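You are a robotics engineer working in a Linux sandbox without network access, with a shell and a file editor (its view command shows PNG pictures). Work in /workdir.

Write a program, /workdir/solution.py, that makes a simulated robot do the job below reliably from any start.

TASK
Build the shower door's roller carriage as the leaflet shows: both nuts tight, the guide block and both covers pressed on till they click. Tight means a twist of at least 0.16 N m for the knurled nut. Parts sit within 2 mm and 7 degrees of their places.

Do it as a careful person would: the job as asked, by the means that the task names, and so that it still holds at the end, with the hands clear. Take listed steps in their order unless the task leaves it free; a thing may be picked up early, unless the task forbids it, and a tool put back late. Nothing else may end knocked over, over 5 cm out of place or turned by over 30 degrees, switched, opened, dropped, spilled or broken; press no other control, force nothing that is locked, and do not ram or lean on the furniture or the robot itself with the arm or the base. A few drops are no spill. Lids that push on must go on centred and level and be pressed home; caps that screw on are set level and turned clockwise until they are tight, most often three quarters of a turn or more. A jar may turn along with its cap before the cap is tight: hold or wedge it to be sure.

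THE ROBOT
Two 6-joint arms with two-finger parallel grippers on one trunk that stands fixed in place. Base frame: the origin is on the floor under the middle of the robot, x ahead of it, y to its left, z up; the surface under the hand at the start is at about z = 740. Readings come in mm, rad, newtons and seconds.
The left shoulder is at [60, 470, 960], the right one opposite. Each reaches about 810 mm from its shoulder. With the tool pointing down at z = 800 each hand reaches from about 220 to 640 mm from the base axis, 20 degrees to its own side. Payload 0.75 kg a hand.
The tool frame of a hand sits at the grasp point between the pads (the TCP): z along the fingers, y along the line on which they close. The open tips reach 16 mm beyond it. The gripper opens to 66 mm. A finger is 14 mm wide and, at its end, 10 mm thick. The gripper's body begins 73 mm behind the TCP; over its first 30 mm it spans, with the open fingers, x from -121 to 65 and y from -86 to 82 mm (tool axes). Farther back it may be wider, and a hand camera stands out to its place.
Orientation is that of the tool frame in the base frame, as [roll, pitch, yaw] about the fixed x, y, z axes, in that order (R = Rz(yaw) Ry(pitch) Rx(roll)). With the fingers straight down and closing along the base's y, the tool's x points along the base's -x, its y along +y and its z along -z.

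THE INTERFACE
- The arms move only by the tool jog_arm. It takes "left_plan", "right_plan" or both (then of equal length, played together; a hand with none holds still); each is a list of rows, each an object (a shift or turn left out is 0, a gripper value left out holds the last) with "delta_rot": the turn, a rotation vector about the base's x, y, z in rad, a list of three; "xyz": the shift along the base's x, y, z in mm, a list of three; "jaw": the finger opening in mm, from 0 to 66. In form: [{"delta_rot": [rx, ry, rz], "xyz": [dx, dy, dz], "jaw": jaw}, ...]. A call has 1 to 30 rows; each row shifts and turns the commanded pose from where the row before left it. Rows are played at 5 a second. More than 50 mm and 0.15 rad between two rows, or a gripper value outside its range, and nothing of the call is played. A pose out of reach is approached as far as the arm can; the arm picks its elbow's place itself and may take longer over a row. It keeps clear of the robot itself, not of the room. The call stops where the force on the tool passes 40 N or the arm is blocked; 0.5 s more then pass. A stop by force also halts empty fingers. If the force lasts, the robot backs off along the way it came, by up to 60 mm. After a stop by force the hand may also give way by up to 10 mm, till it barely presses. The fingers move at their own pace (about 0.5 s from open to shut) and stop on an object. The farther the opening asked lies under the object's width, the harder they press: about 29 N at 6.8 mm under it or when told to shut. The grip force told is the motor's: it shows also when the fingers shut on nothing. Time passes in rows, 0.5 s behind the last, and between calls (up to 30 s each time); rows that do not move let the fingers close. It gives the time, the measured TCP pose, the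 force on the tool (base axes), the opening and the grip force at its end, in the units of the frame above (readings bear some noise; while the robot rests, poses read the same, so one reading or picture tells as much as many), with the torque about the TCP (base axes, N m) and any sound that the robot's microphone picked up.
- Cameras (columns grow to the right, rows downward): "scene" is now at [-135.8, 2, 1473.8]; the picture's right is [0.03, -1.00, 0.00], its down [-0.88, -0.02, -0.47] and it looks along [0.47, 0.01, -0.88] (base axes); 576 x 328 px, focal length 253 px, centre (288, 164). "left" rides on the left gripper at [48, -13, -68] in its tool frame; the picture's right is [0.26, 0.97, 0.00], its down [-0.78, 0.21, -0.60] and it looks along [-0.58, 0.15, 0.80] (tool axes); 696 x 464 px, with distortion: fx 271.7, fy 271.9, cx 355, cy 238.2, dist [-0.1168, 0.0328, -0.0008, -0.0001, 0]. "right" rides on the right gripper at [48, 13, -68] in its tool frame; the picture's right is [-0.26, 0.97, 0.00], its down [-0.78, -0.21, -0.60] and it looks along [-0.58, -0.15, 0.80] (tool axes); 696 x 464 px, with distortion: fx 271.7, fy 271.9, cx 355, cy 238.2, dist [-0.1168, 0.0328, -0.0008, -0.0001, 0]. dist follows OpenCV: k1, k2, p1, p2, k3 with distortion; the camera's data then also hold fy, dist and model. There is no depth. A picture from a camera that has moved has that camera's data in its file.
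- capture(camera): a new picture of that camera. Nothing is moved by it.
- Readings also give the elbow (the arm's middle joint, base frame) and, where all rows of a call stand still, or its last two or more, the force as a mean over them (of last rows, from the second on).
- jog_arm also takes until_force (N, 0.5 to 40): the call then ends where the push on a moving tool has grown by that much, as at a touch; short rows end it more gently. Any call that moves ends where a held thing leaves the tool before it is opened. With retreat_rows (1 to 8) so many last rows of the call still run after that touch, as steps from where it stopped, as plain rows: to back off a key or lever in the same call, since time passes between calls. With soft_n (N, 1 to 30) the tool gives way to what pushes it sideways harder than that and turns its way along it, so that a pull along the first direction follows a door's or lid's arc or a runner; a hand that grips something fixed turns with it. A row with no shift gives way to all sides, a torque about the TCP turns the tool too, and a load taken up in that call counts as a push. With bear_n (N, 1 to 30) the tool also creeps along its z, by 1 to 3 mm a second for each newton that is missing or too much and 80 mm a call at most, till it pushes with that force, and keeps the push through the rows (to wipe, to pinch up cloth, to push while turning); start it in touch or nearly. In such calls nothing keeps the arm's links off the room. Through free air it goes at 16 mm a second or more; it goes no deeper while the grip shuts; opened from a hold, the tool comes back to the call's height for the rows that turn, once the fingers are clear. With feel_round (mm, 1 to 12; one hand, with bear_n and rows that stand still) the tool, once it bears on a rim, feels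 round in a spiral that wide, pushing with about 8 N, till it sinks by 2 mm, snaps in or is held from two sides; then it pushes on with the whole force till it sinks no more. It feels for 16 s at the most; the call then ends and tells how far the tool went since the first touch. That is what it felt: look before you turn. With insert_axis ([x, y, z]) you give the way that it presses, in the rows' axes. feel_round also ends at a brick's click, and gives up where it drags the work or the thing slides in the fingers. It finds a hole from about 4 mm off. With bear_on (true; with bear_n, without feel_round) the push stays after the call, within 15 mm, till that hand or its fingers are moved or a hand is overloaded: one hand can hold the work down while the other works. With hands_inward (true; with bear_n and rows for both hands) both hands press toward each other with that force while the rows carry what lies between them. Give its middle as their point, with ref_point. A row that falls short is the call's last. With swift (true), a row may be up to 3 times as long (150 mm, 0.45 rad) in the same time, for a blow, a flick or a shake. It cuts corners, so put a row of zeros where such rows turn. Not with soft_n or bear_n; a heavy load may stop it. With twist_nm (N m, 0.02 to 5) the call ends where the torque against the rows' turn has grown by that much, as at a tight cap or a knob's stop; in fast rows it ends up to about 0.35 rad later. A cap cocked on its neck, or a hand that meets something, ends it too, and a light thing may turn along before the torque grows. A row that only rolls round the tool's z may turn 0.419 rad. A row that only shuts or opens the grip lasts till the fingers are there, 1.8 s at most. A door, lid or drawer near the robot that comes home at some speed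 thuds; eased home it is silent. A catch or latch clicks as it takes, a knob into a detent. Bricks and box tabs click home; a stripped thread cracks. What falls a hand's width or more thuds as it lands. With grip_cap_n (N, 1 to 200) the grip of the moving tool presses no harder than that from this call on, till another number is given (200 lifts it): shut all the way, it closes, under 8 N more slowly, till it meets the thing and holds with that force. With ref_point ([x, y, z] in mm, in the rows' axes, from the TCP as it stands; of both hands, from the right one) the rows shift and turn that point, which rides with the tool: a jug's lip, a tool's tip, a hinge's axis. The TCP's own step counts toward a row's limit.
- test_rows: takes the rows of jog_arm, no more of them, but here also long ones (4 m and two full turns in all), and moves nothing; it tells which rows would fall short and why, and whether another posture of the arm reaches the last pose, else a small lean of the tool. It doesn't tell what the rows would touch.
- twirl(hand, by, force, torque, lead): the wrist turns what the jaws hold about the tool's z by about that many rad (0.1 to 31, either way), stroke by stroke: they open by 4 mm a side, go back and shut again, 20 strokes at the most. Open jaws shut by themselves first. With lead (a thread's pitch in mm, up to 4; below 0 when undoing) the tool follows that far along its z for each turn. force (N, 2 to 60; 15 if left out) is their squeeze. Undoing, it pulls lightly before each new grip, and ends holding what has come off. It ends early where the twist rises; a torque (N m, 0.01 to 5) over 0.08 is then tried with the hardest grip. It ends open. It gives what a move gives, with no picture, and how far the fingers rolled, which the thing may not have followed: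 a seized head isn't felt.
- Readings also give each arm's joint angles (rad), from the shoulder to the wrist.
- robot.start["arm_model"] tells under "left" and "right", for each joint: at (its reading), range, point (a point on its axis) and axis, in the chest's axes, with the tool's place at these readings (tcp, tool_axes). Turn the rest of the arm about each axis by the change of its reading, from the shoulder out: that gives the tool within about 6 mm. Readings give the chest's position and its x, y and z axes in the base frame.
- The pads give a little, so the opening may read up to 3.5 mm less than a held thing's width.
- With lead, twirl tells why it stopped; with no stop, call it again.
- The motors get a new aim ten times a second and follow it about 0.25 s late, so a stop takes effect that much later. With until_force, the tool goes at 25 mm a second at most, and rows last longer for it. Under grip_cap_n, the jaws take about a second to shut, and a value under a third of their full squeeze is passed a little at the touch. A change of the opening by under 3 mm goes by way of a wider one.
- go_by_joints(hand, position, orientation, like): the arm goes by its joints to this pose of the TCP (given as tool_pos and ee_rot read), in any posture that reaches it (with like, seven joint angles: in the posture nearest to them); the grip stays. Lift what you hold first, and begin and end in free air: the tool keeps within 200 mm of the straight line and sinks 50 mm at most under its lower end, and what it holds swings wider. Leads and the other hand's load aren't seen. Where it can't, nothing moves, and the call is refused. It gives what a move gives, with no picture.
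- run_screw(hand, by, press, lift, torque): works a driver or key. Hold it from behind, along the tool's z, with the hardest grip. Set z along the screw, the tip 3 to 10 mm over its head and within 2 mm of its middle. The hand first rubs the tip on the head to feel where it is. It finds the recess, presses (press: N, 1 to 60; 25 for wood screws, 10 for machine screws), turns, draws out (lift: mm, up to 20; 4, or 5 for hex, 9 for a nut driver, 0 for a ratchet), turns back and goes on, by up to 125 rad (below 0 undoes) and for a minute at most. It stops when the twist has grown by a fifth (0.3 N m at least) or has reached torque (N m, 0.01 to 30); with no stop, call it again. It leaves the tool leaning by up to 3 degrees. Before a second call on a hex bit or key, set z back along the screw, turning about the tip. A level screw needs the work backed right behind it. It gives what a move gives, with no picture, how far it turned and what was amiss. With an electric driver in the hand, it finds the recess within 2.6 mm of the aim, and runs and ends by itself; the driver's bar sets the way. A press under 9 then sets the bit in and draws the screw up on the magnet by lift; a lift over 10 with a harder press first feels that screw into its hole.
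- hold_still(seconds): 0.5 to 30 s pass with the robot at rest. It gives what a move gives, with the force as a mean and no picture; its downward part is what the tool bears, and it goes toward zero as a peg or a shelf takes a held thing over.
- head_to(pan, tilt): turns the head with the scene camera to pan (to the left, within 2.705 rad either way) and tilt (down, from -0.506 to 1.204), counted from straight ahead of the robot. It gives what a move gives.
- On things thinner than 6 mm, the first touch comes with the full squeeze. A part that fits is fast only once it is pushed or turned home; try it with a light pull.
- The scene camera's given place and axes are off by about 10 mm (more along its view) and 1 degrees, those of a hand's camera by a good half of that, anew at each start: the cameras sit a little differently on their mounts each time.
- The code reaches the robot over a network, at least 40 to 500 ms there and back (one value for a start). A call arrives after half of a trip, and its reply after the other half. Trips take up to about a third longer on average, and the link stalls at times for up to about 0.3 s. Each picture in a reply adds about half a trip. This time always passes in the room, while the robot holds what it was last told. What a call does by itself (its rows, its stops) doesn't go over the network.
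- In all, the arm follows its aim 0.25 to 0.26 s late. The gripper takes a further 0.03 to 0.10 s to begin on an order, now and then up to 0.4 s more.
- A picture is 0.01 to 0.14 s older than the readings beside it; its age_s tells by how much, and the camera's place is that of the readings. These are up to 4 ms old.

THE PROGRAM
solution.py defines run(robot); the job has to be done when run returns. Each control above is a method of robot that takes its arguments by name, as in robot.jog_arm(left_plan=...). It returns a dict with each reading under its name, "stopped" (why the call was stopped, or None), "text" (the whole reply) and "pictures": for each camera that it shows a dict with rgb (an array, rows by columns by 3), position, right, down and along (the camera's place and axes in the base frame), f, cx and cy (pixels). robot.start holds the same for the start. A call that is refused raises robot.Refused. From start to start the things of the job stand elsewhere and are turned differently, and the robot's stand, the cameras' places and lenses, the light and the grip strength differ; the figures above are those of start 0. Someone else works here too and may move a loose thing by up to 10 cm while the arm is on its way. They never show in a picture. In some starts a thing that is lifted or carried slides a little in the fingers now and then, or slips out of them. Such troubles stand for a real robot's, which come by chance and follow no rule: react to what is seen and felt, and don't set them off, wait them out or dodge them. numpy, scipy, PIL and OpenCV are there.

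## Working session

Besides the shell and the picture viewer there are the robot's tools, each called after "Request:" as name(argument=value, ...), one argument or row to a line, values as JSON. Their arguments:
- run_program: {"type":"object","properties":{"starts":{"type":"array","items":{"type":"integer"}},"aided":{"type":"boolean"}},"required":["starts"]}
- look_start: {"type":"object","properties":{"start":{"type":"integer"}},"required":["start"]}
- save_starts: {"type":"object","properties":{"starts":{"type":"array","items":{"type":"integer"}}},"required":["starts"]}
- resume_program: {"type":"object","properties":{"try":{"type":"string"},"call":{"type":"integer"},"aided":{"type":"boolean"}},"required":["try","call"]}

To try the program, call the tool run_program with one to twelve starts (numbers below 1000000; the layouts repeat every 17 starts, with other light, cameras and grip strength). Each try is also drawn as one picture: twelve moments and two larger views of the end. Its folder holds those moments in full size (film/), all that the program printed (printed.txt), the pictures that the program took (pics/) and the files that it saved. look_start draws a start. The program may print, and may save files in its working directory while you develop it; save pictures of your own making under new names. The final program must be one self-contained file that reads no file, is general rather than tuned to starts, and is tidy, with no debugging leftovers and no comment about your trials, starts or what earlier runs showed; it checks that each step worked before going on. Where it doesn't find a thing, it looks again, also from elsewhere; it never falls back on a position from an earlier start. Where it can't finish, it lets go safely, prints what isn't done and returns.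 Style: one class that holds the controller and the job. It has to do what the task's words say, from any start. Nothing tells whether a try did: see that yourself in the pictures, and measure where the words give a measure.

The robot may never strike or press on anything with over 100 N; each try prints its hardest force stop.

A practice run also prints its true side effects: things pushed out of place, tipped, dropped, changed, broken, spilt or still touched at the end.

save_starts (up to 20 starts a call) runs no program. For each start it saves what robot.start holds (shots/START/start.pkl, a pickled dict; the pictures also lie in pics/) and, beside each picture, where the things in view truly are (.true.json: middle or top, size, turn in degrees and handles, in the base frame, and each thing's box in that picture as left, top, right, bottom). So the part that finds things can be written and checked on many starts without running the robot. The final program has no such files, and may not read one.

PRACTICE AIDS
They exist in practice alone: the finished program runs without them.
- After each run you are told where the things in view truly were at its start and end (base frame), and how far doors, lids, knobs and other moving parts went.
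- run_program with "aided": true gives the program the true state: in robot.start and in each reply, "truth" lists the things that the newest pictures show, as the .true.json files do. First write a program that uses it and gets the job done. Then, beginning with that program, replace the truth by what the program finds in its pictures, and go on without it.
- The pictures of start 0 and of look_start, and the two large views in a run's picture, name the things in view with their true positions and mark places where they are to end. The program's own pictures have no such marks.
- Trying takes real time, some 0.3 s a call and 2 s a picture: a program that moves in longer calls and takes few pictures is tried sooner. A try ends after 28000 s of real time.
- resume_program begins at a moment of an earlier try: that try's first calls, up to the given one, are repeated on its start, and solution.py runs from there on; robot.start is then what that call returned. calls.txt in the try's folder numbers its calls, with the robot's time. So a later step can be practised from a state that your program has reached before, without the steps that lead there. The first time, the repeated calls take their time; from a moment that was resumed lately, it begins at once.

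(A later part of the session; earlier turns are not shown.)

```bash
cd /workdir/dev; cat p1_geom.py
```

```text
"""Builds the shower door's roller carriage with two soft arms and their hand cameras.

Lengths are in mm and angles in rad. A pose is a 4 x 4 matrix. The arms are calibrated
against the plate and the parts, and every grasp and fit is measured anew from close by.
"""
from functools import lru_cache
from itertools import islice, product
from types import SimpleNamespace

import cv2
import numpy as np
from scipy.spatial.transform import Rotation

TABLE = 740.0
WORK_AREA = ((140.0, 720.0), (-520.0, 520.0))
# Where a hand looks at its half of the table: x, y and lean.
SURVEY = ((290.0, 320.0, -0.2), (385.0, 320.0, 0.0), (505.0, 320.0, 0.22),
          (505.0, 110.0, 0.22), (385.0, 100.0, 0.0), (290.0, 100.0, -0.2))
CRUISE = 830.0
LEANS = (0.0, 0.12, 0.24, 0.36, 0.48, 0.6, -0.24, -0.36, -0.48, -0.6, -0.72)
HANDS = ("left", "right")
UP = np.array([0.0, 0.0, 1.0])

# The arms, and the front, underside and top of the slab they stand on.
SLAB_FRONT, SLAB_LOW, SLAB_TOP = 180.0, 770.0, 834.0
SHOULDER = {"left": np.array([60.0, 470.0, 960.0]), "right": np.array([60.0, -470.0, 960.0])}
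UPPER_ARM = np.array([60.0, 0.0, 300.0])
FOREARM = 300.0
WRIST_TO_TCP = 199.8
REACH = 597.0
CAMERA_AT = np.array([47.5, 12.5, -68.0])
CAMERA_TURN = np.radians([14.85, 36.65])
STIFFNESS = np.array([75.0, 100.0, 150.0, 10.0, 12.0, 3.0])
# How far a joint's command leads the joint against friction, and on average against weight.
FRICTION = np.array([0.003, 0.020, 0.007, 0.003, 0.004, 0.004])
SAG = np.array([-0.001, -0.022, -0.005, 0.0, 0.001, -0.001])
JOINT_STEP = np.array([0.0006, 0.0012, 0.0015, 0.002, 0.002, 0.005])

# How far off the arm's model may be: joint zeros, the arm's stand, the camera's shift and turn.
MODEL_DOUBT = np.array([0.02, 0.02, 0.025, 0.05, 0.05, 0.05] + [3.0] * 3 + [0.4] * 3 + [0.004] * 3)

# A finger in the tool frame, with y counted from its pad.
OPEN = 66.0
TIP = 16.0
PAD_MIDDLE = 3.0
FINGER_EDGES = np.array([[14.17, 14.19, -12.0], [8.98, 0.3, 16.44], [-0.97, -0.07, 15.56],
                         [-23.33, 6.17, -45.0]])
FINGER_HULLS = (
    np.array([[9.7, -0.6, 17.0], [-1.6, -0.6, 16.3], [15.3, 14.8, -11.5], [18.0, 21.0, -25.0],
              [-28.0, 6.0, -55.0], [-36.0, 9.0, -72.0], [20.0, 25.0, -60.0], [24.0, 3.0, -40.0]]),
    np.array([[17.0, 18.0, -21.0], [20.0, 30.0, -26.0], [22.0, 36.0, -34.0], [20.0, 42.0, -52.0],
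              [-12.0, 52.0, -72.0], [-30.0, 9.0, -72.0], [22.0, 5.0, -32.0], [15.0, 5.0, -60.0]]))

FINGER_END = np.array([(x, y, z) for x in (-5.0, 10.0) for y, z in ((0.0, 16.0), (8.0, 16.0), (13.0, -5.0))])
BODY = np.array([(x, y, z) for x, wide, z in ((-121.0, 25.0, -89.0), (-90.0, 25.0, -89.0), (-60.0, 30.0, -80.0),
                                              (-28.0, 86.0, -73.0), (28.0, 86.0, -73.0), (48.0, 30.0, -60.0),
                                              (66.0, 30.0, -70.0))
                 for y in np.linspace(-wide, wide, 7)])

# The parts: radius and height; how many flat sides they have; how high above their foot the
# fingertips end; the foot's height where it meets its post and where it is home; how far it
# may be turned to and fro there; two rings (radii) on the top whose colours tell it from the
# others; and the circles (radius, height) and walls (radius, from, to) that show as edges.
PARTS = {
    "plate": SimpleNamespace(radius=29.0, height=10.0, sides=2, tips=2.5),
    "block": SimpleNamespace(
        radius=11.0, height=26.0, sides=4, tips=12.0, mouth=22.0, seat=10.0, wiggle=0.05,
        band=(1.0, 8.0), core=(0.0, 3.0), circles=[], walls=[]),
    "ring": SimpleNamespace(
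        radius=9.6, height=10.0, sides=0, tips=2.2, mouth=56.0, seat=10.0, wiggle=0.25,
        band=(6.7, 8.6), core=(0.0, 4.0),
        circles=[(9.7, 10.0), (5.5, 10.0), (9.7, 0.0)], walls=[(9.7, 0.0, 10.0)]),
    "bearing": SimpleNamespace(
        radius=14.5, height=14.0, sides=0, tips=3.5, mouth=56.0, seat=20.0, wiggle=0.25,
        band=(10.2, 11.2), core=(6.8, 8.0),
        circles=[(14.35, 14.0), (12.25, 14.0), (9.05, 14.0), (5.67, 14.0)], walls=[(14.5, 0.0, 14.0)]),
    "wheel": SimpleNamespace(
        radius=27.8, height=18.0, sides=0, tips=1.8, mouth=34.0, seat=18.0, wiggle=0.25,
        band=(14.0, 25.0), core=(0.0, 10.0), circles=[(27.8, 18.0), (12.0, 18.0)], walls=[]),
    "nut": SimpleNamespace(
        radius=13.5, height=14.0, sides=0, tips=4.5, mouth=56.0, seat=34.0, wiggle=0.25,
        band=(6.0, 12.0), core=(0.0, 2.5), circles=[(13.5, 14.0), (4.03, 14.0)], walls=[(13.5, 4.0, 14.0)]),
    "cover": SimpleNamespace(
        radius=17.5, height=21.0, sides=0, tips=9.0, mouth=48.0, seat=38.5, wiggle=0.0,
        band=(2.0, 14.0), core=(0.0, 3.0), circles=[(16.35, 20.0)], walls=[(17.5, 0.0, 19.0)]),
}
STEPS = ("block", "ring", "bearing", "wheel", "nut", "cover")
SNAPPING = ("block", "cover")
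# What the sightings of a loose part must add up to for it to count as found.
FOUND = 0.35

# The nut: where its thread takes, the pitch, the fingertips' height and the wrist's angles in a
# stroke, and the twist (N m, with the joint's friction) of a nut that is home and of a tight one.
THREAD_TOP, PITCH = 42.0, 1.25
STROKE_TIPS, STROKE = 41.5, (-2.75, 2.25)
TWIST_HOME, TWIST_TIGHT = 0.13, 0.23

# The plate, in a frame under its middle with x along its length.
PLATE_HALF = (85.0, 29.0)
PLATE_TOP = 10.0
AXLES = ((-52.0, 0.0), (52.0, 0.0))
SHANK_TOP, AXLE_TOP = 34.0, 56.0
PEG, PEG_TOP = (0.0, -16.9), 22.0


# ---------------------------------------------------------------- poses and kinematics

def extent(kind):
    """The radius of the circle round a part."""
    return PARTS[kind].radius * (np.sqrt(2) if kind == "block" else 1.0)


def places_for(kind):
    return (PEG,) if kind == "block" else AXLES


def pose_of(position=(0.0, 0.0, 0.0), rotation=None):
    pose = np.eye(4)
    pose[:3, 3] = position
    if rotation is not None:
        pose[:3, :3] = rotation
    return pose


def turn(vector):
    return Rotation.from_rotvec(vector).as_matrix()


def rot_y(angle):
    c, s = np.cos(angle), np.sin(angle)
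    return np.array([[c, 0.0, s], [0.0, 1.0, 0.0], [-s, 0.0, c]])


def rot_z(angle):
    c, s = np.cos(angle), np.sin(angle)
    return np.array([[c, -s, 0.0], [s, c, 0.0], [0.0, 0.0, 1.0]])


def wrap(angle, period=2 * np.pi):
    return (angle + period / 2) % period - period / 2


def heading(vector):
    return np.arctan2(vector[1], vector[0])


def distance(pose, other):
    """How far two poses lie apart on the table."""
    return np.linalg.norm(pose[:2, 3] - other[:2, 3])


def raised(pose, height):
    return nudged(pose, height * UP)


def level(pose, height=TABLE):
    """The pose set upright at this height."""
    return pose_of((*pose[:2, 3], height), rot_z(heading(pose[:, 0])))


def apply(pose, points):
    return np.asarray(points, float) @ pose[:3, :3].T + pose[:3, 3]


def nudged(pose, step):
    """The pose shifted by step[:3] and turned about its own origin by step[3:], if given."""
    rotation = pose[:3, :3] if len(step) == 3 else turn(step[3:]) @ pose[:3, :3]
    return pose_of(pose[:3, 3] + step[:3], rotation)


def drawn_back(tool, height):
    """The tool's pose drawn back along its fingers until it is this much higher."""
    return nudged(tool, tool[:3, 2] * height / tool[2, 2])


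def difference(pose, origin):
    """The step that nudges origin to pose."""
    rotation = Rotation.from_matrix(pose[:3, :3] @ origin[:3, :3].T)
    return np.r_[pose[:3, 3] - origin[:3, 3], rotation.as_rotvec()]


def pointing_down(yaw, lean=0.0):
    """Tool axes with the camera facing along yaw and the fingers leaning the same way."""
    return rot_z(yaw) @ rot_y(np.pi - lean)


def forward(hand, q):
    upper = rot_z(q[0]) @ rot_y(q[1])
    fore = upper @ rot_y(q[2])
    tool = fore @ rot_z(q[3]) @ rot_y(q[4]) @ rot_z(q[5])
    reach = upper @ UPPER_ARM + FOREARM * fore[:, 2] + WRIST_TO_TCP * tool[:, 2]
    return pose_of(SHOULDER[hand] + reach, tool)


def wrist_of(hand, pose):
    return pose[:3, 3] - WRIST_TO_TCP * pose[:3, 2] - SHOULDER[hand]


def inverse(hand, pose):
    wrist = wrist_of(hand, pose)
    upper, kink = np.linalg.norm(UPPER_ARM), np.arctan2(UPPER_ARM[0], UPPER_ARM[2])
    cosine = (wrist @ wrist - upper ** 2 - FOREARM ** 2) / (2 * upper * FOREARM)
    bend = np.arccos(np.clip(cosine, -1.0, 1.0))
    lift = (np.arctan2(np.hypot(*wrist[:2]), wrist[2])
            - np.arctan2(FOREARM * np.sin(bend), upper + FOREARM * np.cos(bend)))
    rest = (rot_z(heading(wrist)) @ rot_y(lift + bend)).T @ pose[:3, :3]
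    return np.array([heading(wrist), lift - kink, bend + kink, heading(rest[:, 2]),
                     np.arccos(rest[2, 2]), np.arctan2(rest[2, 1], -rest[2, 0])])


def jacobian(hand, q):
    here = forward(hand, q)
    return np.column_stack([difference(forward(hand, q + step), here) / 1e-5
                            for step in 1e-5 * np.eye(6)])


def drawn_mount(hand):
    """Where the hand's camera is meant to sit in the tool frame."""
    side = -1 if hand == "left" else 1
    axes = rot_z(np.pi / 2 + side * CAMERA_TURN[0]) @ turn((-CAMERA_TURN[1], 0.0, 0.0))
    return pose_of(CAMERA_AT * (1, side, 1), axes)


def gap_for(kind):
    """How far the fingers open to go round a part."""
    return min(OPEN, 2 * PARTS[kind].radius + 16.0)


def grasp_pose(kind, pose, yaw, lean):
    """The tool's pose when it holds a part that stands at this pose."""
    axes = pointing_down(yaw, lean)
    tips = PARTS[kind].tips + 5.0 * abs(np.sin(lean))
    return pose_of(pose[:3, 3] + tips * UP - axes @ (PAD_MIDDLE, 0.0, TIP), axes)


def between_pads(pose):
    """A part's pose in the tool frame once the pads have centred it and squared it up."""
    up = pose[:3, 2] * (1, 0, 1) / np.hypot(pose[0, 2], pose[2, 2])
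    axes = np.column_stack([np.cross((0.0, 1.0, 0.0), up), (0.0, 1.0, 0.0), up])
    return pose_of(pose[:3, 3] * (1, 0, 1), axes)


def off_slab(points):
    """The least gap between these points and the slab."""
    return np.max([points[:, 0] - SLAB_FRONT, SLAB_LOW - points[:, 2], points[:, 2] - SLAB_TOP], axis=0).min()


def best(options):
    """The option with the highest score, or None."""
    return max(filter(None, options), key=lambda option: option.score, default=None)


def camera_pose(picture):
    axes = np.column_stack([picture["right"], picture["down"], picture["along"]])
    return pose_of(picture["position"], Rotation.from_matrix(axes).as_matrix())
```

```bash
cd /workdir/dev; cat p2_vision.py
```

```text
# ---------------------------------------------------------------- pictures

def project(view, points):
    local = (np.asarray(points) - view.pose[:3, 3]) @ view.pose[:3, :3]
    depth = np.maximum(local[..., 2], 1.0)
    x, y = local[..., 0] / depth, local[..., 1] / depth
    k1, k2, p1, p2, k3 = view.dist
    r = x * x + y * y
    gain = 1 + r * (k1 + r * (k2 + r * k3))
    bent = np.stack([x * gain + 2 * p1 * x * y + p2 * (r + 2 * x * x),
                     y * gain + p1 * (r + 2 * y * y) + 2 * p2 * x * y], -1)
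    return np.clip(bent * view.focal + view.centre, -5000.0, 5000.0)


def sample(image, pixels):
    grid = np.asarray(pixels, np.float32)
    rows = grid.reshape(-1, grid.shape[-2], 2)
    values = cv2.remap(image, rows[..., 0], rows[..., 1], cv2.INTER_LINEAR)
    return values.reshape(grid.shape[:-1] + image.shape[2:])


def shows(view, points):
    """Which points lie in the picture and not behind the fingers or what they hold."""
    return sample(view.free, project(view, points)) > 0.99


def mask_out(view, corners):
    """Marks the convex body with these corners as hiding what lies behind it."""
    share = np.linspace(0.0, 1.0, 5)[:, None, None, None]
    points = (corners[:, None] * share + corners[None] * (1 - share)).reshape(-1, 3)
    cv2.fillConvexPoly(view.free, cv2.convexHull(np.round(project(view, points)).astype(np.int32)), 0.0)


def finger_points(points, opening, side):
    return (points + (0.0, opening / 2, 0.0)) * (1, side, 1)


@lru_cache
def hand_points(opening):
    """Points all over the fingers and the hand's body, in the tool frame."""
    share = np.linspace(0.0, 0.5, 4)[:, None, None, None]
    finger = np.vstack([(hull[:, None] * share + hull[None] * (1 - share)).reshape(-1, 3)
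                        for hull in FINGER_HULLS + (FINGER_END,)])
    finger = np.unique(finger.round(), axis=0)
    return np.vstack([finger_points(finger, opening, -1), finger_points(finger, opening, 1), BODY])


def line(start, end, count, margin=0.12):
    """Points on a straight edge, each row a position and a tangent."""
    start, run = np.array(start, float), np.subtract(end, start)
    share = np.linspace(margin, 1 - margin, count)[:, None]
    return np.hstack([start + share * run, np.tile(run / np.linalg.norm(run), (count, 1))])


def circle(middle, radius, height, count=None):
    angle = np.linspace(0, 2 * np.pi, count or int(12 + 1.5 * radius), endpoint=False)
    c, s = np.cos(angle), np.sin(angle)
    return np.column_stack([middle[0] + radius * c, middle[1] + radius * s, height + 0 * c,
                            -s, c, 0 * c])


def wall(middle, radius, low, high, eye):
    """The two outlines of an upright cylinder as seen from eye."""
    to_eye = eye[:2] - middle
    spread = np.arccos(min(1.0, radius / np.linalg.norm(to_eye)))
    feet = [middle + radius * rot_z(heading(to_eye) + side * spread)[:2, 0] for side in (-1, 1)]
    count = int(2 + (high - low) / 4)
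    return np.vstack([line((*foot, low), (*foot, high), count) for foot in feet])


def rectangle(middle, half_x, half_y, height, spacing):
    corners = np.array([(-1, -1), (1, -1), (1, 1), (-1, 1), (-1, -1)]) * (half_x, half_y) + middle
    lengths = np.linalg.norm(np.diff(corners, axis=0), axis=1)
    return np.vstack([line((*a, height), (*b, height), int(2 + length / spacing), min(0.25, 2.5 / length))
                      for a, b, length in zip(corners, corners[1:], lengths)])


def square_walls(middle, half, low, high, eye):
    """The two outlines of an upright square post as seen from eye, and its near foot."""
    corners = np.array([(-1, -1), (1, -1), (1, 1), (-1, 1)]) * half + middle
    bearing = wrap(heading((corners - eye[:2]).T) - heading(middle - eye[:2]))
    edges = [line((*corners[i], low), (*corners[i], high), int(2 + (high - low) / 4))
             for i in (bearing.argmin(), bearing.argmax())]
    edges += [line((*a, low), (*b, low), int(2 + half / 2)) for a, b in zip(corners, np.roll(corners, 1, 0))
              if (eye[:2] - (a + b) / 2) @ (a + b - 2 * middle) > 0]
    return np.vstack(edges)


def unhidden(edges, solids, eye):
    """Drops the edge points that upright cylinders (middle, radius, from, to) hide from eye."""
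    ray = eye - edges[:, :3]
    keep = np.ones(len(edges), bool)
    for middle, radius, low, high in solids:
        first = np.maximum((low - edges[:, 2]) / ray[:, 2], 0.0)
        last = (high - 0.3 - edges[:, 2]) / ray[:, 2]
        off = edges[:, :2] - middle
        nearest = -(off * ray[:, :2]).sum(1) / ((ray[:, :2] ** 2).sum(1) + 1e-9)
        nearest = np.minimum(np.maximum(nearest, first), last)
        keep &= (last < first) | (np.linalg.norm(off + nearest[:, None] * ray[:, :2], axis=1) > radius - 0.3)
    return edges[keep]


def part_shape(kind, eye, middle=(0.0, 0.0), foot=0.0):
    """The edges and the solids of a part."""
    part, middle = PARTS[kind], np.array(middle)
    top = foot + part.height
    if kind == "block":
        edges = [rectangle(middle, part.radius - 0.3, part.radius - 0.3, top - 0.3, 3.0),
                 square_walls(middle, part.radius - 0.3, foot + 0.3, top, eye)]
        return edges, [(middle, part.radius, foot, top - 0.5)]
    edges = [circle(middle, radius, foot + height) for radius, height in part.circles]
    edges += [wall(middle, radius, foot + low, foot + high, eye) for radius, low, high in part.walls]
    top = foot + part.circles[0][1]
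    if kind == "wheel":
        return edges, [(middle, part.radius, foot, top - 4.0)]
    return edges, [(middle, part.radius, foot, top)]


def part_outline(kind):
    def outline(eye):
        edges, solids = part_shape(kind, eye)
        return unhidden(np.vstack(edges), solids, eye)
    return outline


def peg_outline(eye):
    return np.vstack([rectangle(np.array(PEG), 2.65, 2.65, PEG_TOP, 4.0),
                      square_walls(np.array(PEG), 3.87, PLATE_TOP, PEG_TOP - 2.0, eye)])


def plate_outline(fitted=(), peg=True):
    """The outline of the plate with the fitted parts, given as (kind, middle, foot)."""
    def outline(eye):
        edges = [rectangle(np.zeros(2), PLATE_HALF[0] - 1.3, PLATE_HALF[1] - 1.3, PLATE_TOP, 6.0)]
        edges += [peg_outline(eye)] if peg else []
        solids = []
        for axle in np.array(AXLES):
            edges += [wall(axle, 4.75, PLATE_TOP, SHANK_TOP, eye), circle(axle, 4.75, PLATE_TOP),
                      circle(axle, 4.75, SHANK_TOP), wall(axle, 3.75, SHANK_TOP + 4.0, AXLE_TOP, eye),
                      circle(axle, 2.8, AXLE_TOP)]
            solids += [(axle, 4.75, PLATE_TOP, SHANK_TOP), (axle, 3.75, SHANK_TOP, AXLE_TOP)]
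        for kind, middle, foot in fitted:
            more_edges, more_solids = part_shape(kind, eye, middle, foot)
            edges, solids = edges + more_edges, solids + more_solids
        return unhidden(np.vstack(edges), solids, eye)
    return outline


def finger_outline(opening):
    pieces = []
    for side in (-1, 1):
        corners = finger_points(FINGER_EDGES, opening, side)
        for start, end, count in zip(corners, corners[1:], (14, 8, 20)):
            pieces.append(line(start, end, count) * (1, 1, 1, -side, -side, -side))
    return np.vstack(pieces)


def edge_normals(view, points, tangents):
    pixels = project(view, points)
    along = project(view, points + 0.05 * tangents) - pixels
    along /= np.linalg.norm(along, axis=1, keepdims=True) + 1e-12
    return pixels, along[:, ::-1] * (1, -1)


def find_edges(view, pixels, normals, span, rising=False):
    """Offset along each normal of the strongest edge within span pixels, and its strength."""
    steps = np.arange(-span - 0.5, span + 0.51, 0.5)
    across = pixels[:, None] + normals[:, None] * steps[:, None]
    along = normals[:, None, ::-1] * (-1, 1)
    profile = sum(sample(view.image, across + k * along) for k in (-1, 0, 1)) / 3
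    slope, steps = profile[:, 2:] - profile[:, :-2], steps[1:-1]
    slope = slope.mean(-1) if rising else np.linalg.norm(slope, axis=-1)
    peak = np.argmax(slope * (1 - 0.4 * (steps / span) ** 2), axis=1)
    inner = np.clip(peak, 1, len(steps) - 2)
    a, b, c = (slope[np.arange(len(peak)), inner + k] for k in (-1, 0, 1))
    offset = steps[inner] + 0.5 * np.clip(0.5 * (a - c) / np.minimum(a - 2 * b + c, -1e-6), -1, 1)
    return offset, np.where(peak == inner, b, 0.0)


def fit_outline(view, outline, guess, doubt, spans=(4, 2.5, 1.5, 1.5), start=None, rising=False):
    """Fits a thing's pose to the edges in a picture, given a guess and its six standard errors.

    Gives the pose, what the picture tells about it (information matrix), the share of the
    outline that is in view, and the share of that which lies on an edge.
    """
    pose = guess if start is None else start
    prior = np.diag(1 / np.square(doubt))
    for span in spans:
        edges = outline(apply(np.linalg.inv(pose), view.pose[:3, 3]))
        seen = shows(view, apply(pose, edges[:, :3]))
        if seen.sum() < 8:
            return SimpleNamespace(pose=pose, information=np.zeros((6, 6)), seen=0.0, match=0.0)
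        local = edges[seen, :3]
        pixels, normals = edge_normals(view, apply(pose, local), edges[seen, 3:] @ pose[:3, :3].T)
        offset, strength = find_edges(view, pixels, normals, span, rising)
        found = pixels + normals * offset[:, None]
        trust = np.clip((strength - 4.0) / 8.0, 0.0, 1.0) / 0.4 ** 2
        for scale in (span / 2, span / 3, span / 4):
            points = apply(pose, local)
            pixels = project(view, points)
            miss = ((found - pixels) * normals).sum(1)
            slope = np.column_stack([((project(view, points + 0.01 * axis) - pixels) * normals).sum(1)
                                     for axis in np.eye(3)]) / 0.01
            slope = np.hstack([slope, np.cross(points - pose[:3, 3], slope)])
            weighted = slope.T * trust / (1 + (miss / scale) ** 2)
            information = weighted @ slope
            pull = weighted @ miss - prior @ difference(pose, guess)
            pose = nudged(pose, np.linalg.solve(information + prior, pull))
    match = np.mean((np.abs(miss) < 0.9) & (strength > 8.0))
    return SimpleNamespace(pose=pose, information=information, seen=seen.mean(), match=match)


def shift_scores(view, edges, pose, shifts, rising=False):
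    """For each shift of a thing, how strong the edges are that its outline then lies on."""
    points = apply(pose, edges[:, :3])
    _, normals = edge_normals(view, points, edges[:, 3:] @ pose[:3, :3].T)
    soft = cv2.GaussianBlur(np.sqrt(view.image), (0, 0), 1.5 if rising else 0.8)
    normals *= 3.0 if rising else 1.2
    scores = []
    for batch in np.array_split(shifts, 1 + len(shifts) // 4000):
        pixels = project(view, points + batch[:, None])
        step = sample(soft, pixels + normals) - sample(soft, pixels - normals)
        step = step.mean(-1) if rising else np.linalg.norm(step, axis=-1)
        free = sample(view.free, pixels) > 0.99
        scores.append((np.clip(step, -3.0, 3.0) * free).sum(1) / (free.sum(1) + 0.2 * len(points)))
    return np.concatenate(scores)


def grid(*axes):
    return np.stack(np.meshgrid(*axes, indexing="ij"), -1)


def top_view(view, height, step, radius=330.0):
    """The table around the camera as seen from straight above: colours, what shows, places."""
    axes = [np.arange(max(low, min(at, high) - radius), min(high, max(at, low) + radius), step)
            for (low, high), at in zip(WORK_AREA, view.pose[:2, 3])]
    places = grid(*axes, [TABLE + height])[:, :, 0]
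    pixels = project(view, places)
    near = np.linalg.norm(places[..., :2] - view.pose[:2, 3], axis=-1) < radius
    return sample(view.image, pixels), near & (sample(view.free, pixels) > 0.99), places


def warmth(colours):
    return np.log((colours[..., 0] + 6.0) / (colours[..., 2] + 6.0))


def wood_colour(view):
    """The typical colour of the table top in this picture."""
    colours = view.image[view.free > 0.99][::7]
    return np.median(colours[warmth(colours) >= np.percentile(warmth(colours), 50)], axis=0)


def find_plate(view):
    """Rough poses of the plate, up to half a turn: the best grey rectangles on the wood."""
    step = 2.5
    colours, valid, places = top_view(view, PLATE_TOP, step)
    grey = np.clip((warmth(view.wood) - warmth(colours) - 0.1) / 0.2, 0.0, 1.0)
    lit = colours.mean(-1) > 0.35 * view.wood.mean()
    plate_like = ((grey * lit - 0.4) * valid).astype(np.float32)
    wood_like = ((0.4 - np.maximum(grey, ~lit)) * valid).astype(np.float32)
    spots = grid(*[np.arange(-46, 47) * step] * 2)
    yaws, scores = np.arange(0.0, np.pi, 0.1), []
    for yaw in yaws:
        outside = (np.abs(spots @ rot_z(yaw)[:2, :2]) - PLATE_HALF).max(-1)
        body, rim = outside < 0, (outside > 2) & (outside < 16)
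        scores.append(sum(cv2.filter2D(image, -1, np.float32(area / area.sum()), borderType=cv2.BORDER_CONSTANT)
                          for image, area in ((plate_like, body), (wood_like, rim))))
    chosen = np.argmax(scores, axis=0)
    return [pose_of((*places[index][:2], TABLE), rot_z(yaws[chosen[index]]))
            for index in peaks(np.max(scores, axis=0), 0.3, 21)[:3]]


def roundness(colours, valid, radii):
    """For each radius, a map of how well a circle around each pixel lies on edges."""
    soft = cv2.GaussianBlur(colours, (0, 0), 0.7)
    gx, gy = cv2.Sobel(soft, -1, 0, 1) / 8, cv2.Sobel(soft, -1, 1, 0) / 8
    weight = cv2.erode(np.float32(valid), np.ones((5, 5))) / ((gx * gx + gy * gy).sum(-1) + 6.0 ** 2)
    straight, diagonal = (gx * gx - gy * gy).sum(-1) * weight, 2 * (gx * gy).sum(-1) * weight
    maps = {}
    for radius in radii:
        x, y = np.moveaxis(grid(*[np.arange(-int(radius) - 4, int(radius) + 5)] * 2), -1, 0)
        out = np.hypot(x, y) + 1e-9
        band = np.exp(-0.5 * (out - radius) ** 2)
        band /= band.sum() * out ** 2
        maps[radius] = (cv2.filter2D(straight, -1, np.float32(band * (x * x - y * y)))
                        + cv2.filter2D(diagonal, -1, np.float32(band * 2 * x * y)))
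    return maps


def peaks(score, least, apart):
    """Indices of the local maxima above least, best first."""
    highest = cv2.dilate(score, np.ones((apart, apart)))
    found = np.argwhere((score >= highest) & (score > least))
    return [tuple(i) for i in found[np.argsort(-score[tuple(found.T)])]]


def tint(view, pose, inner, outer, height):
    """Lightness, warmth and redness of a level ring on a thing, relative to the wood."""
    points = apply(pose, np.vstack([circle((0, 0), radius, height, 24)[:, :3]
                                    for radius in np.linspace(inner, outer, 3)]))
    seen = shows(view, points)
    if seen.sum() < 10:
        return np.full(3, np.nan)
    r, g, b = np.log((sample(view.image, project(view, points[seen])) + 6.0) / (view.wood + 6.0)).T
    return np.median([(r + g + b) / 3, r - b, r - g], axis=1)


def looks_like(view, kind, pose):
    """Whether the colours on the top of a thing at this pose are those of this kind of part."""
    part = PARTS[kind]
    light, warm, red = tint(view, pose, *part.band, part.height)
    core_light, core_warm, core_red = tint(view, pose, *part.core, part.height)
    if kind == "nut":
        return (core_light < min(-0.4, light - 0.35) and core_warm > 0.1
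                and not looks_like(view, "bearing", pose))
    return {"block": warm < -0.45 and red < -0.3,
            "ring": light < -0.15 and warm < 0.2 and red > -0.3,
            "bearing": red > core_red + 0.09 and core_light > -0.6,
            "wheel": light > 0.05 and warm < -0.15 and core_light < light - 0.25,
            "cover": max(warm, core_warm) < -0.12 and red > -0.3}[kind]


def on_wood(view, pose, radius):
    light, warm, red = tint(view, pose, radius + 10.0, radius + 20.0, 0.0)
    return -1.0 < light < 0.45 and abs(warm) < 0.25 and abs(red) < 0.15


def best_shift(view, outline, guesses, reach):
    """The one of these poses, shifted by up to reach, at which an outline best lies on edges."""
    steps = np.arange(-reach, reach + 0.1, 0.8)
    shifts = grid(steps, steps, [0.0]).reshape(-1, 3)
    edges = outline(apply(np.linalg.inv(guesses[0]), view.pose[:3, 3]))
    scores = np.array([shift_scores(view, edges, guess, shifts) for guess in guesses])
    guess, shift = np.unravel_index(scores.argmax(), scores.shape)
    return nudged(guesses[guess], shifts[shift])


def fit_part(view, kind, guess, reach, sink=1.0):
    """Fits an upright part that stands up to reach from the guess."""
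    outline = part_outline(kind)
    guess = best_shift(view, outline, [guess], reach)
    doubt = (3.0, 3.0, sink, 0.002, 0.002, 0.15 if kind == "block" else 0.002)
    return fit_outline(view, outline, guess, doubt, spans=(2.5, 2, 1.5, 1.5))


def find_parts(view):
    """The loose parts in a picture, best first, each as a fit with its kind."""
    height = 14.0
    colours, valid, places = top_view(view, height, 1.0)
    maps = roundness(colours, valid, {PARTS[kind].circles[0][0] for kind in STEPS if PARTS[kind].circles})
    relative = np.log((colours + 6.0) / (view.wood + 6.0))
    teal = np.float32(valid & (relative[..., 0] - relative[..., 1] < -0.3))
    eye, found = view.pose[:3, 3], []
    for kind in STEPS:
        part = PARTS[kind]
        score = maps[part.circles[0][0]] if part.circles else cv2.GaussianBlur(teal, (0, 0), 8.0)
        for index in peaks(score, 0.2, 21)[:8]:
            top = eye + (places[index] - eye) * (eye[2] - TABLE - part.height) / (eye[2] - TABLE - height)
            yaws, reach = ([0.0], 3.2) if part.circles else (np.arange(6) * np.pi / 12, 12.0)
            fit = max((fit_part(view, kind, pose_of((*top[:2], TABLE), rot_z(yaw)), reach) for yaw in yaws),
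                      key=lambda fit: fit.match)
            if (fit.seen > 0.7 and fit.match > 0.5 and looks_like(view, kind, fit.pose)
                    and on_wood(view, fit.pose, part.radius)):
                fit.kind = kind
                found.append(fit)
    found.sort(key=lambda fit: -fit.match - 0.02 * PARTS[fit.kind].radius)
    return [fit for i, fit in enumerate(found)
            if all(distance(fit.pose, better.pose) > 22.0 for better in found[:i])]
```

```bash
cd /workdir/dev; sed -n 1,480p p3_job.py
```

```text
class Unfinished(Exception):
    """A step that could not be done."""


class CarriageBuilder:
    """Drives both arms and builds the carriage."""

    def __init__(self, robot):
        self.robot = robot
        self.arms = [SimpleNamespace(hand=hand, mount=drawn_mount(hand), model=np.zeros(15),
                                     sag=SAG.copy(), adrift=True, held=None) for hand in HANDS]
        self.clicked = False
        self.take_readings(robot.start)
        for arm in self.arms:
            arm.command = arm.read
            arm.told_mount = np.linalg.inv(arm.read) @ camera_pose(robot.start["pictures"][arm.hand])
        self.plate = None
        self.front = None
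        self.last_seen = None
        self.loose = []
        self.fitted = []
        self.sightings = []

    # ------------------------------------------------------------ the arms' model

    def take_readings(self, reply):
        self.reply = reply
        self.clicked |= any(sound in str(reply.get("heard")) for sound in ("snap", "click"))
        for arm in self.arms:
            axes = Rotation.from_euler("xyz", reply[f"{arm.hand}_ee_rot"]).as_matrix()
            arm.read = pose_of(reply[f"{arm.hand}_tool_pos"], axes)
            arm.q = inverse(arm.hand, arm.read)
            arm.opening = reply[f"{arm.hand}_width"]
            arm.twist = reply[f"{arm.hand}_moment"][2]

    def tool(self, arm, q=None, model=None):
        """The true pose of the tool at these joint readings."""
        q, model = arm.q if q is None else q, arm.model if model is None else model
        return nudged(forward(arm.hand, q + model[:6]), model[6:9])

    def tip(self, arm):
        """Where the held part's foot is, or else the TCP."""
        return (self.tool(arm) @ arm.held.pose if arm.held else self.tool(arm))[:3, 3]

    def camera(self, arm, q, model=None):
        model = arm.model if model is None else model
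        return self.tool(arm, q, model) @ nudged(np.eye(4), model[9:]) @ arm.mount

    def joints(self, arm, pose):
        """The joint readings at which the tool truly has this pose."""
        return inverse(arm.hand, nudged(pose, -arm.model[6:9])) - arm.model[:6]

    def reaches(self, arm, pose):
        q = self.joints(arm, pose)
        stretch = np.linalg.norm(wrist_of(arm.hand, nudged(pose, -arm.model[6:9])))
        return (240.0 < stretch < REACH - 3.0 and q[1] < 1.15 and q[2] > 0.4 and abs(q[3]) < 1.2
                and 0.3 < q[4] < 2.1 and abs(q[5]) < 2.65)

    def within_reach(self, arm, pose):
        """The pose, drawn level towards the shoulder as far as the arm needs."""
        wrist = wrist_of(arm.hand, nudged(pose, -arm.model[6:9]))
        out = np.hypot(*wrist[:2])
        room = np.clip(out, 200.0, np.sqrt(REACH ** 2 - wrist[2] ** 2))
        return nudged(pose, np.r_[wrist[:2] * (room / out - 1), 0.0])

    def outward(self, arm, pose):
        return heading(pose[:3, 3] - SHOULDER[arm.hand])

    def load(self, arm, force):
        """What the joints' commands must gain for the tool to push down with this force."""
        return force * jacobian(arm.hand, arm.q + arm.model[:6])[2] * -1e-3 / STIFFNESS

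    # ------------------------------------------------------------ moving

    def commanded(self, arm):
        return inverse(arm.hand, arm.command)

    def play(self, arm, commands, jaw=None, rest=3, most_turn=0.145):
        """Sends the arm through these commanded joint angles and lets it rest for some rows.

        Tells whether it was stopped on the way.
        """
        rows = []
        for command in commands + commands[-1:] * rest:
            pose = forward(arm.hand, command)
            step = difference(pose, arm.command)
            count = int(max(np.linalg.norm(step[:3]) / 48.0, np.linalg.norm(step[3:]) / most_turn)) + 1
            rows += [{"xyz": list(step[:3] / count), "delta_rot": list(step[3:] / count)}] * count
            arm.command = pose
        if jaw is not None:
            rows = [dict(row, jaw=float(np.clip(jaw, 0.0, OPEN))) for row in rows]
        for first in range(0, len(rows), 30):
            self.take_readings(self.robot.jog_arm(**{f"{arm.hand}_plan": rows[first:first + 30]}))
            if self.reply["stopped"] or "out of reach" in self.reply["text"]:
                arm.command, arm.adrift = arm.read, True
                self.anchor(arm)
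                return True
        return False

    def anchor(self, arm):
        """Sets the command to where the arm is, if it is not known exactly."""
        if arm.adrift:
            pose, angles = arm.read, self.reply[f"{arm.hand}_joint angles"]
            try:
                self.take_readings(self.robot.go_by_joints(
                    hand=arm.hand, position=list(pose[:3, 3]), like=angles,
                    orientation=list(Rotation.from_matrix(pose[:3, :3]).as_euler("xyz"))))
            except self.robot.Refused:
                return
            arm.command, arm.adrift = pose, False

    def follow(self, arm, poses, jaw=None, pace=40.0, free=True):
        """Moves the tool along straight lines, leading each joint by what its friction takes.

        Tells whether it was stopped on the way.
        """
        command, at, commands = self.commanded(arm), arm.q, []
        start, origin = self.tool(arm), arm.q
        run = np.zeros(6)
        for pose in poses:
            goal = self.joints(arm, pose)
            step = difference(pose, start)
            count = int(max(np.linalg.norm(step[:3]) / pace, np.abs(goal - origin).max() / 0.12,
                            np.linalg.norm(step[3:]) / 0.12)) + 1
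            for share in np.arange(1, count + 1) / count:
                axes = self.tool(arm, origin + share * (goal - origin))[:3, :3]
                q = self.joints(arm, pose_of(start[:3, 3] + share * step[:3], axes))
                moving = np.abs(q - at) > JOINT_STEP
                if not commands:
                    commands.append(np.where(moving, self.edge_of_slip(arm, q > at), command))
                run = np.where(moving, np.where(run * (q - at) > 0, run, 0.0) + q - at, run)
                command = np.where(moving, q + arm.sag + np.sign(q - at) * FRICTION, command)
                at = np.where(moving, q, at)
                commands.append(command)
            start, origin = pose, goal
        stopped = self.play(arm, commands, jaw)
        if free and not stopped:
            arm.sag += 0.5 * np.where(np.abs(run) > 0.015, np.clip(at - arm.q, -0.03, 0.03), 0.0)
        return stopped

    def edge_of_slip(self, arm, rising):
        """The commands at which the joints are just about to turn up or down."""
        command, rest = self.commanded(arm), arm.q + arm.sag
        return np.where(rising, np.maximum(command, rest + 0.75 * FRICTION),
                        np.minimum(command, rest - 0.75 * FRICTION))

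    def ease(self, arm, points, force=0.0):
        """Moves the tip through these nearby points by the shoulder and the wrist alone,
        and then pushes down."""
        used = [1, 3, 4]
        slope = jacobian(arm.hand, arm.q + arm.model[:6])
        slope = slope[:3] + np.cross(slope[3:].T, self.tip(arm) - self.tool(arm)[:3, 3]).T
        at, lead, commands = arm.q, np.zeros(6), []
        for point in points:
            q = arm.q.copy()
            q[used] += np.linalg.solve(slope[:, used], point - self.tip(arm))
            moving = np.abs(q - at) > JOINT_STEP
            lead, at = np.where(moving, np.sign(q - at) * FRICTION, lead), np.where(moving, q, at)
            commands.append(at + arm.sag + lead)
        if force:
            commands += [commands[-1] + self.load(arm, share * force) for share in (0.0, 0.33, 0.67, 1.0)]
        self.play(arm, commands)
        if not force:
            arm.sag += 0.3 * np.clip(at - arm.q, -0.008, 0.008)

    def settle(self, arm, point, sideways, upright):
        """Corrects until the tip is this near to the point, sideways and in height."""
        for _ in range(4):
            off = self.tip(arm) - point
            if np.hypot(*off[:2]) < sideways and abs(off[2]) < upright:
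                return
            self.ease(arm, [point + off[2] * UP if abs(off[2]) < upright else point])

    def press(self, arm, tool, force):
        """Pushes down with this force towards a tool pose just below."""
        lead = np.clip(self.load(arm, 1.0) * STIFFNESS / 0.1, -1.0, 1.0) * FRICTION
        start, end = self.commanded(arm), self.joints(arm, tool) + arm.sag + lead + self.load(arm, force)
        count = int(np.abs(end - start).max() / 0.012) + 1
        self.play(arm, [start + (end - start) * share for share in np.arange(1, count + 1) / count])

    def roll(self, arm, angles, pace):
        """Turns the last joint through these angles, counted from where it is commanded."""
        command = self.commanded(arm)
        self.play(arm, [command + angle * np.eye(6)[5] for angle in angles], rest=2, most_turn=pace)

    def set_jaw(self, arm, opening):
        self.play(arm, [self.commanded(arm)], opening, rest=2)

    def travel(self, arm, pose, height, jaw=None):
        """Goes up to this height of the TCP, across, and down to the pose."""
        for other in self.arms:
            if other is not arm:
                self.park(other)
        self.anchor(arm)
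        for _ in range(3):
            here, held = self.tool(arm), arm.held
            if min(here[0, 3], pose[0, 3]) < SLAB_FRONT + 65.0:
                height = max(height, SLAB_TOP + 36.0)
            way = [self.within_reach(arm, raised(end, height - end[2, 3]))
                   for end in (here, pose) if end[2, 3] < height - 3.0]
            stopped = self.follow(arm, way + [self.within_reach(arm, pose)], jaw)
            if not stopped or distance(self.tool(arm), pose) < 25.0 or held and not self.holds(arm):
                return
            height += 25.0

    def park(self, arm):
        rest = pose_of((340.0, np.sign(SHOULDER[arm.hand][1]) * 420.0, 1000.0), pointing_down(0.0))
        for _ in range(3):
            here = self.tool(arm)
            if distance(here, rest) < 40.0 and here[2, 3] > 960.0:
                return
            self.anchor(arm)
            self.follow(arm, [self.within_reach(arm, raised(here, max(0.0, 880.0 - here[2, 3]))), rest])

    # ------------------------------------------------------------ seeing

    def look(self, arm):
        picture = self.robot.capture(camera=arm.hand)["pictures"][arm.hand]
        view = SimpleNamespace(
            arm=arm, opening=arm.opening, image=np.float32(picture["rgb"]), dist=picture["dist"],
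            q=inverse(arm.hand, camera_pose(picture) @ np.linalg.inv(arm.told_mount)),
            focal=np.array([picture["f"], picture["fy"]]), centre=np.array([picture["cx"], picture["cy"]]))
        self.prepare(view)
        if arm.held:
            self.measure_held(view)
        return view

    def prepare(self, view):
        """Gives a view its pose, masks the fingers in it and evens out its brightness."""
        view.pose = view.arm.mount
        view.free = np.pad(np.ones(np.array(view.image.shape[:2]) - 6, np.float32), 3)
        for hull in FINGER_HULLS:
            for side in (-1, 1):
                mask_out(view, finger_points(hull, view.opening, side))
        view.pose = self.camera(view.arm, view.q)
        wood = wood_colour(view)
        view.image, view.wood = view.image * (150.0 / wood.mean()), wood * (150.0 / wood.mean())
        return view

    def measure_mount(self, arm, views):
        """Finds where the camera truly sits on the hand from the fingers' edges."""
        doubt = np.array([6.0, 6.0, 6.0, 0.008, 0.008, 0.008])
        bare = [SimpleNamespace(**{**vars(view), "pose": arm.mount, "free": np.ones_like(view.free)})
                for view in views]
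        steps = np.arange(-18.0, 18.1, 1.5)
        shifts = grid(steps, steps, steps).reshape(-1, 3)
        scores = sum(shift_scores(view, finger_outline(view.opening), np.eye(4), shifts, True)
                     for view in bare)
        start = pose_of(shifts[scores.argmax()])
        information, pull = np.diag(doubt ** -2.0), np.zeros(6)
        for view in bare:
            fit = fit_outline(view, lambda eye: finger_outline(view.opening), np.eye(4), doubt,
                              (6, 4, 2, 2), start, rising=True)
            if fit.match > 0.5:
                information += fit.information
                pull += fit.information @ difference(fit.pose, np.eye(4))
        arm.mount = np.linalg.inv(nudged(np.eye(4), np.linalg.solve(information, pull))) @ arm.mount

    def measure_held(self, view):
        """Measures how the part sits in the fingers and masks it in the view."""
        held, tool = view.arm.held, self.tool(view.arm, view.q)
        local = SimpleNamespace(**{**vars(view), "pose": np.linalg.inv(tool) @ view.pose})
        outline, guess = part_outline(held.kind), held.pose
        steps = np.arange(-4.0, 4.1, 0.5)
        shifts = grid(steps, [-0.5, 0.0, 0.5], steps).reshape(-1, 3)
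        scores = shift_scores(local, outline(apply(np.linalg.inv(guess), local.pose[:3, 3])), guess, shifts)
        start = nudged(guess, shifts[np.argmax(scores * (1 - 0.01 * np.linalg.norm(shifts, axis=1)))])
        fit = fit_outline(local, outline, guess, (2.0, 0.5, 0.1, 0.005, 0.005, 0.02), (4, 3, 2, 2), start)
        if fit.match > 0.4:
            held.pose = fit.pose
        rims = [circle((0, 0), extent(held.kind) + 1.5, z, 12)[:, :3] for z in (-1.0, PARTS[held.kind].height)]
        mask_out(view, apply(tool @ held.pose, np.vstack(rims)))
        return fit

    def view_of(self, arm, target, yaw, lean, away):
        """Goes where the camera sees the target above the fingertips, and looks.

        The yaw is counted from the way the arm reaches out.
        """
        axes = pointing_down(self.outward(arm, target) + yaw, lean)
        seen = apply(pose_of(rotation=axes) @ arm.mount, away * np.array([0.0, -0.34, 0.94]))
        self.travel(arm, pose_of(target[:3, 3] - seen, axes), 850.0, None if arm.held else OPEN)
        return self.look(arm)

    def sweep(self, arm, spots, yaw=0.0, height=930.0):
        """Views of this arm's half of the table."""
        side = np.sign(SHOULDER[arm.hand][1])
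        for i, (x, y, lean) in enumerate(spots):
            pose = pose_of((x, side * y, height), pointing_down(side * yaw, lean))
            self.travel(arm, pose, min(height, 880.0), jaw=(OPEN, 25.0, OPEN)[min(i, 2)])
            yield self.look(arm)

    def nearest_arm(self, pose):
        return min(self.arms, key=lambda arm: distance(pose_of(SHOULDER[arm.hand]), pose))

    def plate_outline(self, rough=False):
        fitted = [(part.kind, part.place, part.foot) for part in self.fitted]
        return plate_outline(fitted, peg=not rough and not fitted)

    def fit_plate(self, view, guess, rough=False):
        """The plate near the guess, or None. Rough allows for a poor model of the arm."""
        doubt = (10.0, 10.0, 10.0, 0.06, 0.06, 0.1) if rough else (3.0, 3.0, 0.7, 0.003, 0.003, 0.05)
        fit = fit_outline(view, self.plate_outline(rough), guess, doubt, (8, 6, 4, 2.5, 2, 2))
        return fit if fit.seen > (0.3 if rough else 0.12) and fit.match > 0.42 else None

    def spot_plate(self, view):
        """Measures the plate near its known place; gives its pose as seen, or None."""
        known = self.plate.pose
        turned = [known @ pose_of(rotation=rot_z(yaw)) for yaw in np.arange(-4, 5) * 0.025]
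        guesses = known, best_shift(view, self.plate_outline(), turned, 9.6)
        fits = [fit for fit in (self.fit_plate(view, guess) for guess in guesses) if fit]
        if not fits:
            return None
        pose = max(fits, key=lambda fit: fit.match).pose
        self.plate.pose = level(pose)
        return pose

    def search_plate(self, view, rough):
        """The plate anywhere in the view, turned the way in which its peg shows best."""
        mark = part_outline("block") if self.fitted else peg_outline
        spot = pose_of((*PEG, PLATE_TOP)) if self.fitted else np.eye(4)
        for guess in find_plate(view):
            ways = [guess, guess @ pose_of(rotation=rot_z(np.pi))]
            fits = [fit for fit in (self.fit_plate(view, way, rough) for way in ways) if fit]
            if fits:
                fit = max(fits, key=lambda fit: fit.match)
                ways = [fit.pose, fit.pose @ pose_of(rotation=rot_z(np.pi))]
                matches = [fit_outline(view, mark, way @ spot, [0.3] * 3 + [0.001] * 3, (1.5,)).match
                           for way in ways]
                fit.pose, fit.sure = ways[np.argmax(matches)], abs(matches[0] - matches[1])
                return fit
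        return None

    def recover_plate(self, arm):
        """Looks round for the plate when it is not where it was."""
        for yaw, away in ((0.0, 240.0), (0.9, 240.0), (-0.9, 240.0), (0.4, 300.0), (-0.4, 300.0), (1.7, 200.0)):
            view = self.view_of(arm, self.plate.pose, yaw, 0.0, away)
            fit = self.search_plate(view, rough=False)
            if fit and fit.seen > 0.5 and fit.sure > 0.15:
                self.plate.pose = level(fit.pose)
                return
            if self.spot_plate(view) is not None:
                return
        raise Unfinished("the plate was not found again")

    def spot_part(self, view, part, reach):
        """Measures a part near its known place; tells whether it is there."""
        if part.kind == "plate":
            found = self.spot_plate(view) is not None
            part.pose = self.on_plate(part.place, 0.0)
            return found
        fit = fit_part(view, part.kind, part.pose, reach, sink=0.03)
        if fit.seen < 0.45 or fit.match < 0.4 or not (part.place or looks_like(view, part.kind, fit.pose)):
            return False
        part.pose = level(fit.pose, part.pose[2, 3])
        return True

    def note_parts(self, view):
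        """Adds the parts that show in a view to the list of loose parts; gives (fit, part) pairs."""
        noted = []
        for fit in find_parts(view):
            if self.off_plate(fit.pose[:3, 3]) < 12.0:
                continue
            part = next((part for part in self.loose
                         if part.kind == fit.kind and distance(part.pose, fit.pose) < 25.0), None)
            if part is None:
                part = SimpleNamespace(kind=fit.kind, place=None, evidence=0.0)
                self.loose.append(part)
            if part.evidence == 0.0:
                part.pose = level(fit.pose)
            away = np.linalg.norm(fit.pose[:3, 3] - view.pose[:3, 3])
            part.evidence += (fit.match - 0.4) * min(1.25, 250.0 / away)
            noted.append((fit, part))
        return noted

    def found(self, kinds=STEPS):
        """The loose parts of these kinds that have been seen well, the surest first."""
        parts = sorted((part for part in self.loose if part.evidence > FOUND), key=lambda part: -part.evidence)
        return [part for i, part in enumerate(parts) if part.kind in kinds
                and all(distance(part.pose, surer.pose) > 18.0 for surer in parts[:i])]

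    def search_views(self):
        """Views around where a part was last seen, and then of the whole table from several sides."""
        if self.last_seen is not None:
            near, self.last_seen = self.last_seen, None
            for yaw, away in ((0.0, 230.0), (1.0, 230.0), (-1.0, 230.0), (2.0, 200.0), (-2.0, 200.0)):
                yield self.view_of(self.nearest_arm(near), near, yaw, 0.0, away)
        for yaw, height in ((-0.7, 900.0), (0.6, 900.0), (-1.5, 880.0)):
            for arm in self.arms:
                yield from self.sweep(arm, SURVEY, yaw, height)

    def search_parts(self, kind, count):
        """Looks round until so many loose parts of this kind are known."""
        views = self.search_views()
        while len(self.found([kind])) < count:
            view = next(views, None)
            if view is None:
                raise Unfinished(f"a {kind} was not found")
            self.note_parts(view)

    # ------------------------------------------------------------ calibration and survey

    def add_sighting(self, view, fit, thing):
        """Keeps a fit, in the camera's own axes, for the calibration."""
        information = fit.information.copy()
        if thing.kind != "plate":
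            information[3:], information[:, 3:] = 0.0, 0.0
        ray = fit.pose[:3, 3] - view.pose[:3, 3]
        floor = np.diag([0.7, 0.7, 0.7, 0.018, 0.018, 0.004] if thing.kind == "plate" else [0.3] * 6) ** 2
        floor[:3, :3] += np.outer(ray, ray) * (0.003 if thing.kind == "plate" else 0.02) ** 2
        information = information @ np.linalg.inv(np.eye(6) + floor @ information)
        axes = np.kron(np.eye(2), view.pose[:3, :3])
        self.sightings.append(SimpleNamespace(
            arm=view.arm, q=view.q, thing=thing, pose=np.linalg.inv(view.pose) @ fit.pose,
            information=axes.T @ information @ axes))

    def calibrate(self):
        """Fits both arms' models and the things' places to all sightings."""
        things = list({id(seen.thing): seen.thing for seen in self.sightings}.values())
        column = {id(arm): 15 * i for i, arm in enumerate(self.arms)}
        column.update({id(thing): 30 + 3 * i for i, thing in enumerate(things)})
        prior = np.r_[MODEL_DOUBT, MODEL_DOUBT, np.tile((100.0, 100.0, 1.0), len(things))] ** -2.0
        for scale in (40.0, 15.0, 6.0, 3.0, 3.0, 3.0):
            normal = np.diag(prior)
            pull = -prior * np.r_[self.arms[0].model, self.arms[1].model, np.zeros(3 * len(things))]
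            for seen in self.sightings:
                arm, first = seen.arm, column[id(seen.thing)]
                camera = self.camera(arm, seen.q)
                pose = camera @ seen.pose
                slope = np.zeros((6, len(prior)))
                for i, step in enumerate(1e-3 * np.diag(MODEL_DOUBT)):
                    moved = self.camera(arm, seen.q, arm.model + step) @ seen.pose
                    slope[:, column[id(arm)] + i] = difference(moved, pose) / step[i]
                slope[(0, 1, 5), (first, first + 1, first + 2)] = -1.0
                miss = difference(seen.thing.pose, pose)
                miss[5] = wrap(miss[5], np.pi)
                axes = np.kron(np.eye(2), camera[:3, :3])
                weight = axes @ seen.information @ axes.T
                seen.miss = np.sqrt(abs(miss @ weight @ miss))
                weight /= 1 + (seen.miss / scale) ** 2
                normal += slope.T @ weight @ slope
                pull += slope.T @ weight @ miss
            step = np.linalg.solve(normal, pull)
            for arm in self.arms:
                arm.model = arm.model + step[column[id(arm)]:][:15]
            for thing in things:
                x, y, yaw = step[column[id(thing)]:][:3]
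                thing.pose = nudged(thing.pose, (x, y, 0.0, 0.0, 0.0, yaw))

    def study_plate(self, arm):
        """Looks at the plate from several sides, which shows how the arm's readings are off."""
        views, count = [], 0
        for yaw, lean, away in ((-1.7, 0.0, 220.0), (-0.9, 0.0, 190.0), (-0.3, -0.25, 200.0),
                                (0.3, 0.25, 200.0), (0.9, 0.0, 190.0), (1.7, 0.0, 220.0),
                                (0.5, 0.0, 260.0), (-0.5, 0.1, 260.0)):
            views.append(self.view_of(arm, self.plate.pose, yaw, lean, away))
            fit = self.search_plate(views[-1], rough=True)
            if fit and distance(fit.pose, self.plate.pose) < 70.0:
                self.plate.votes += fit.sure * np.sign(fit.pose[:3, 0] @ self.plate.pose[:3, 0])
                self.add_sighting(views[-1], fit, self.plate)
                self.calibrate()
                count += 1
            if count >= 5 and len(views) >= 6:
                break
        return views

    def survey(self):
        """Calibrates the cameras and the arms, and finds the plate and the parts."""
        views = []
        for arm in self.arms:
            own = list(self.sweep(arm, SURVEY))
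            self.measure_mount(arm, own)
            views += [self.prepare(view) for view in own]
        fits = [fit for fit in (self.search_plate(view, rough=True) for view in views) if fit]
        if not fits:
            fits = islice(filter(None, (self.search_plate(view, rough=True) for view in self.search_views())), 1)
        fit = max(fits, key=lambda fit: fit.seen * fit.match, default=None)
        if fit is None:
```

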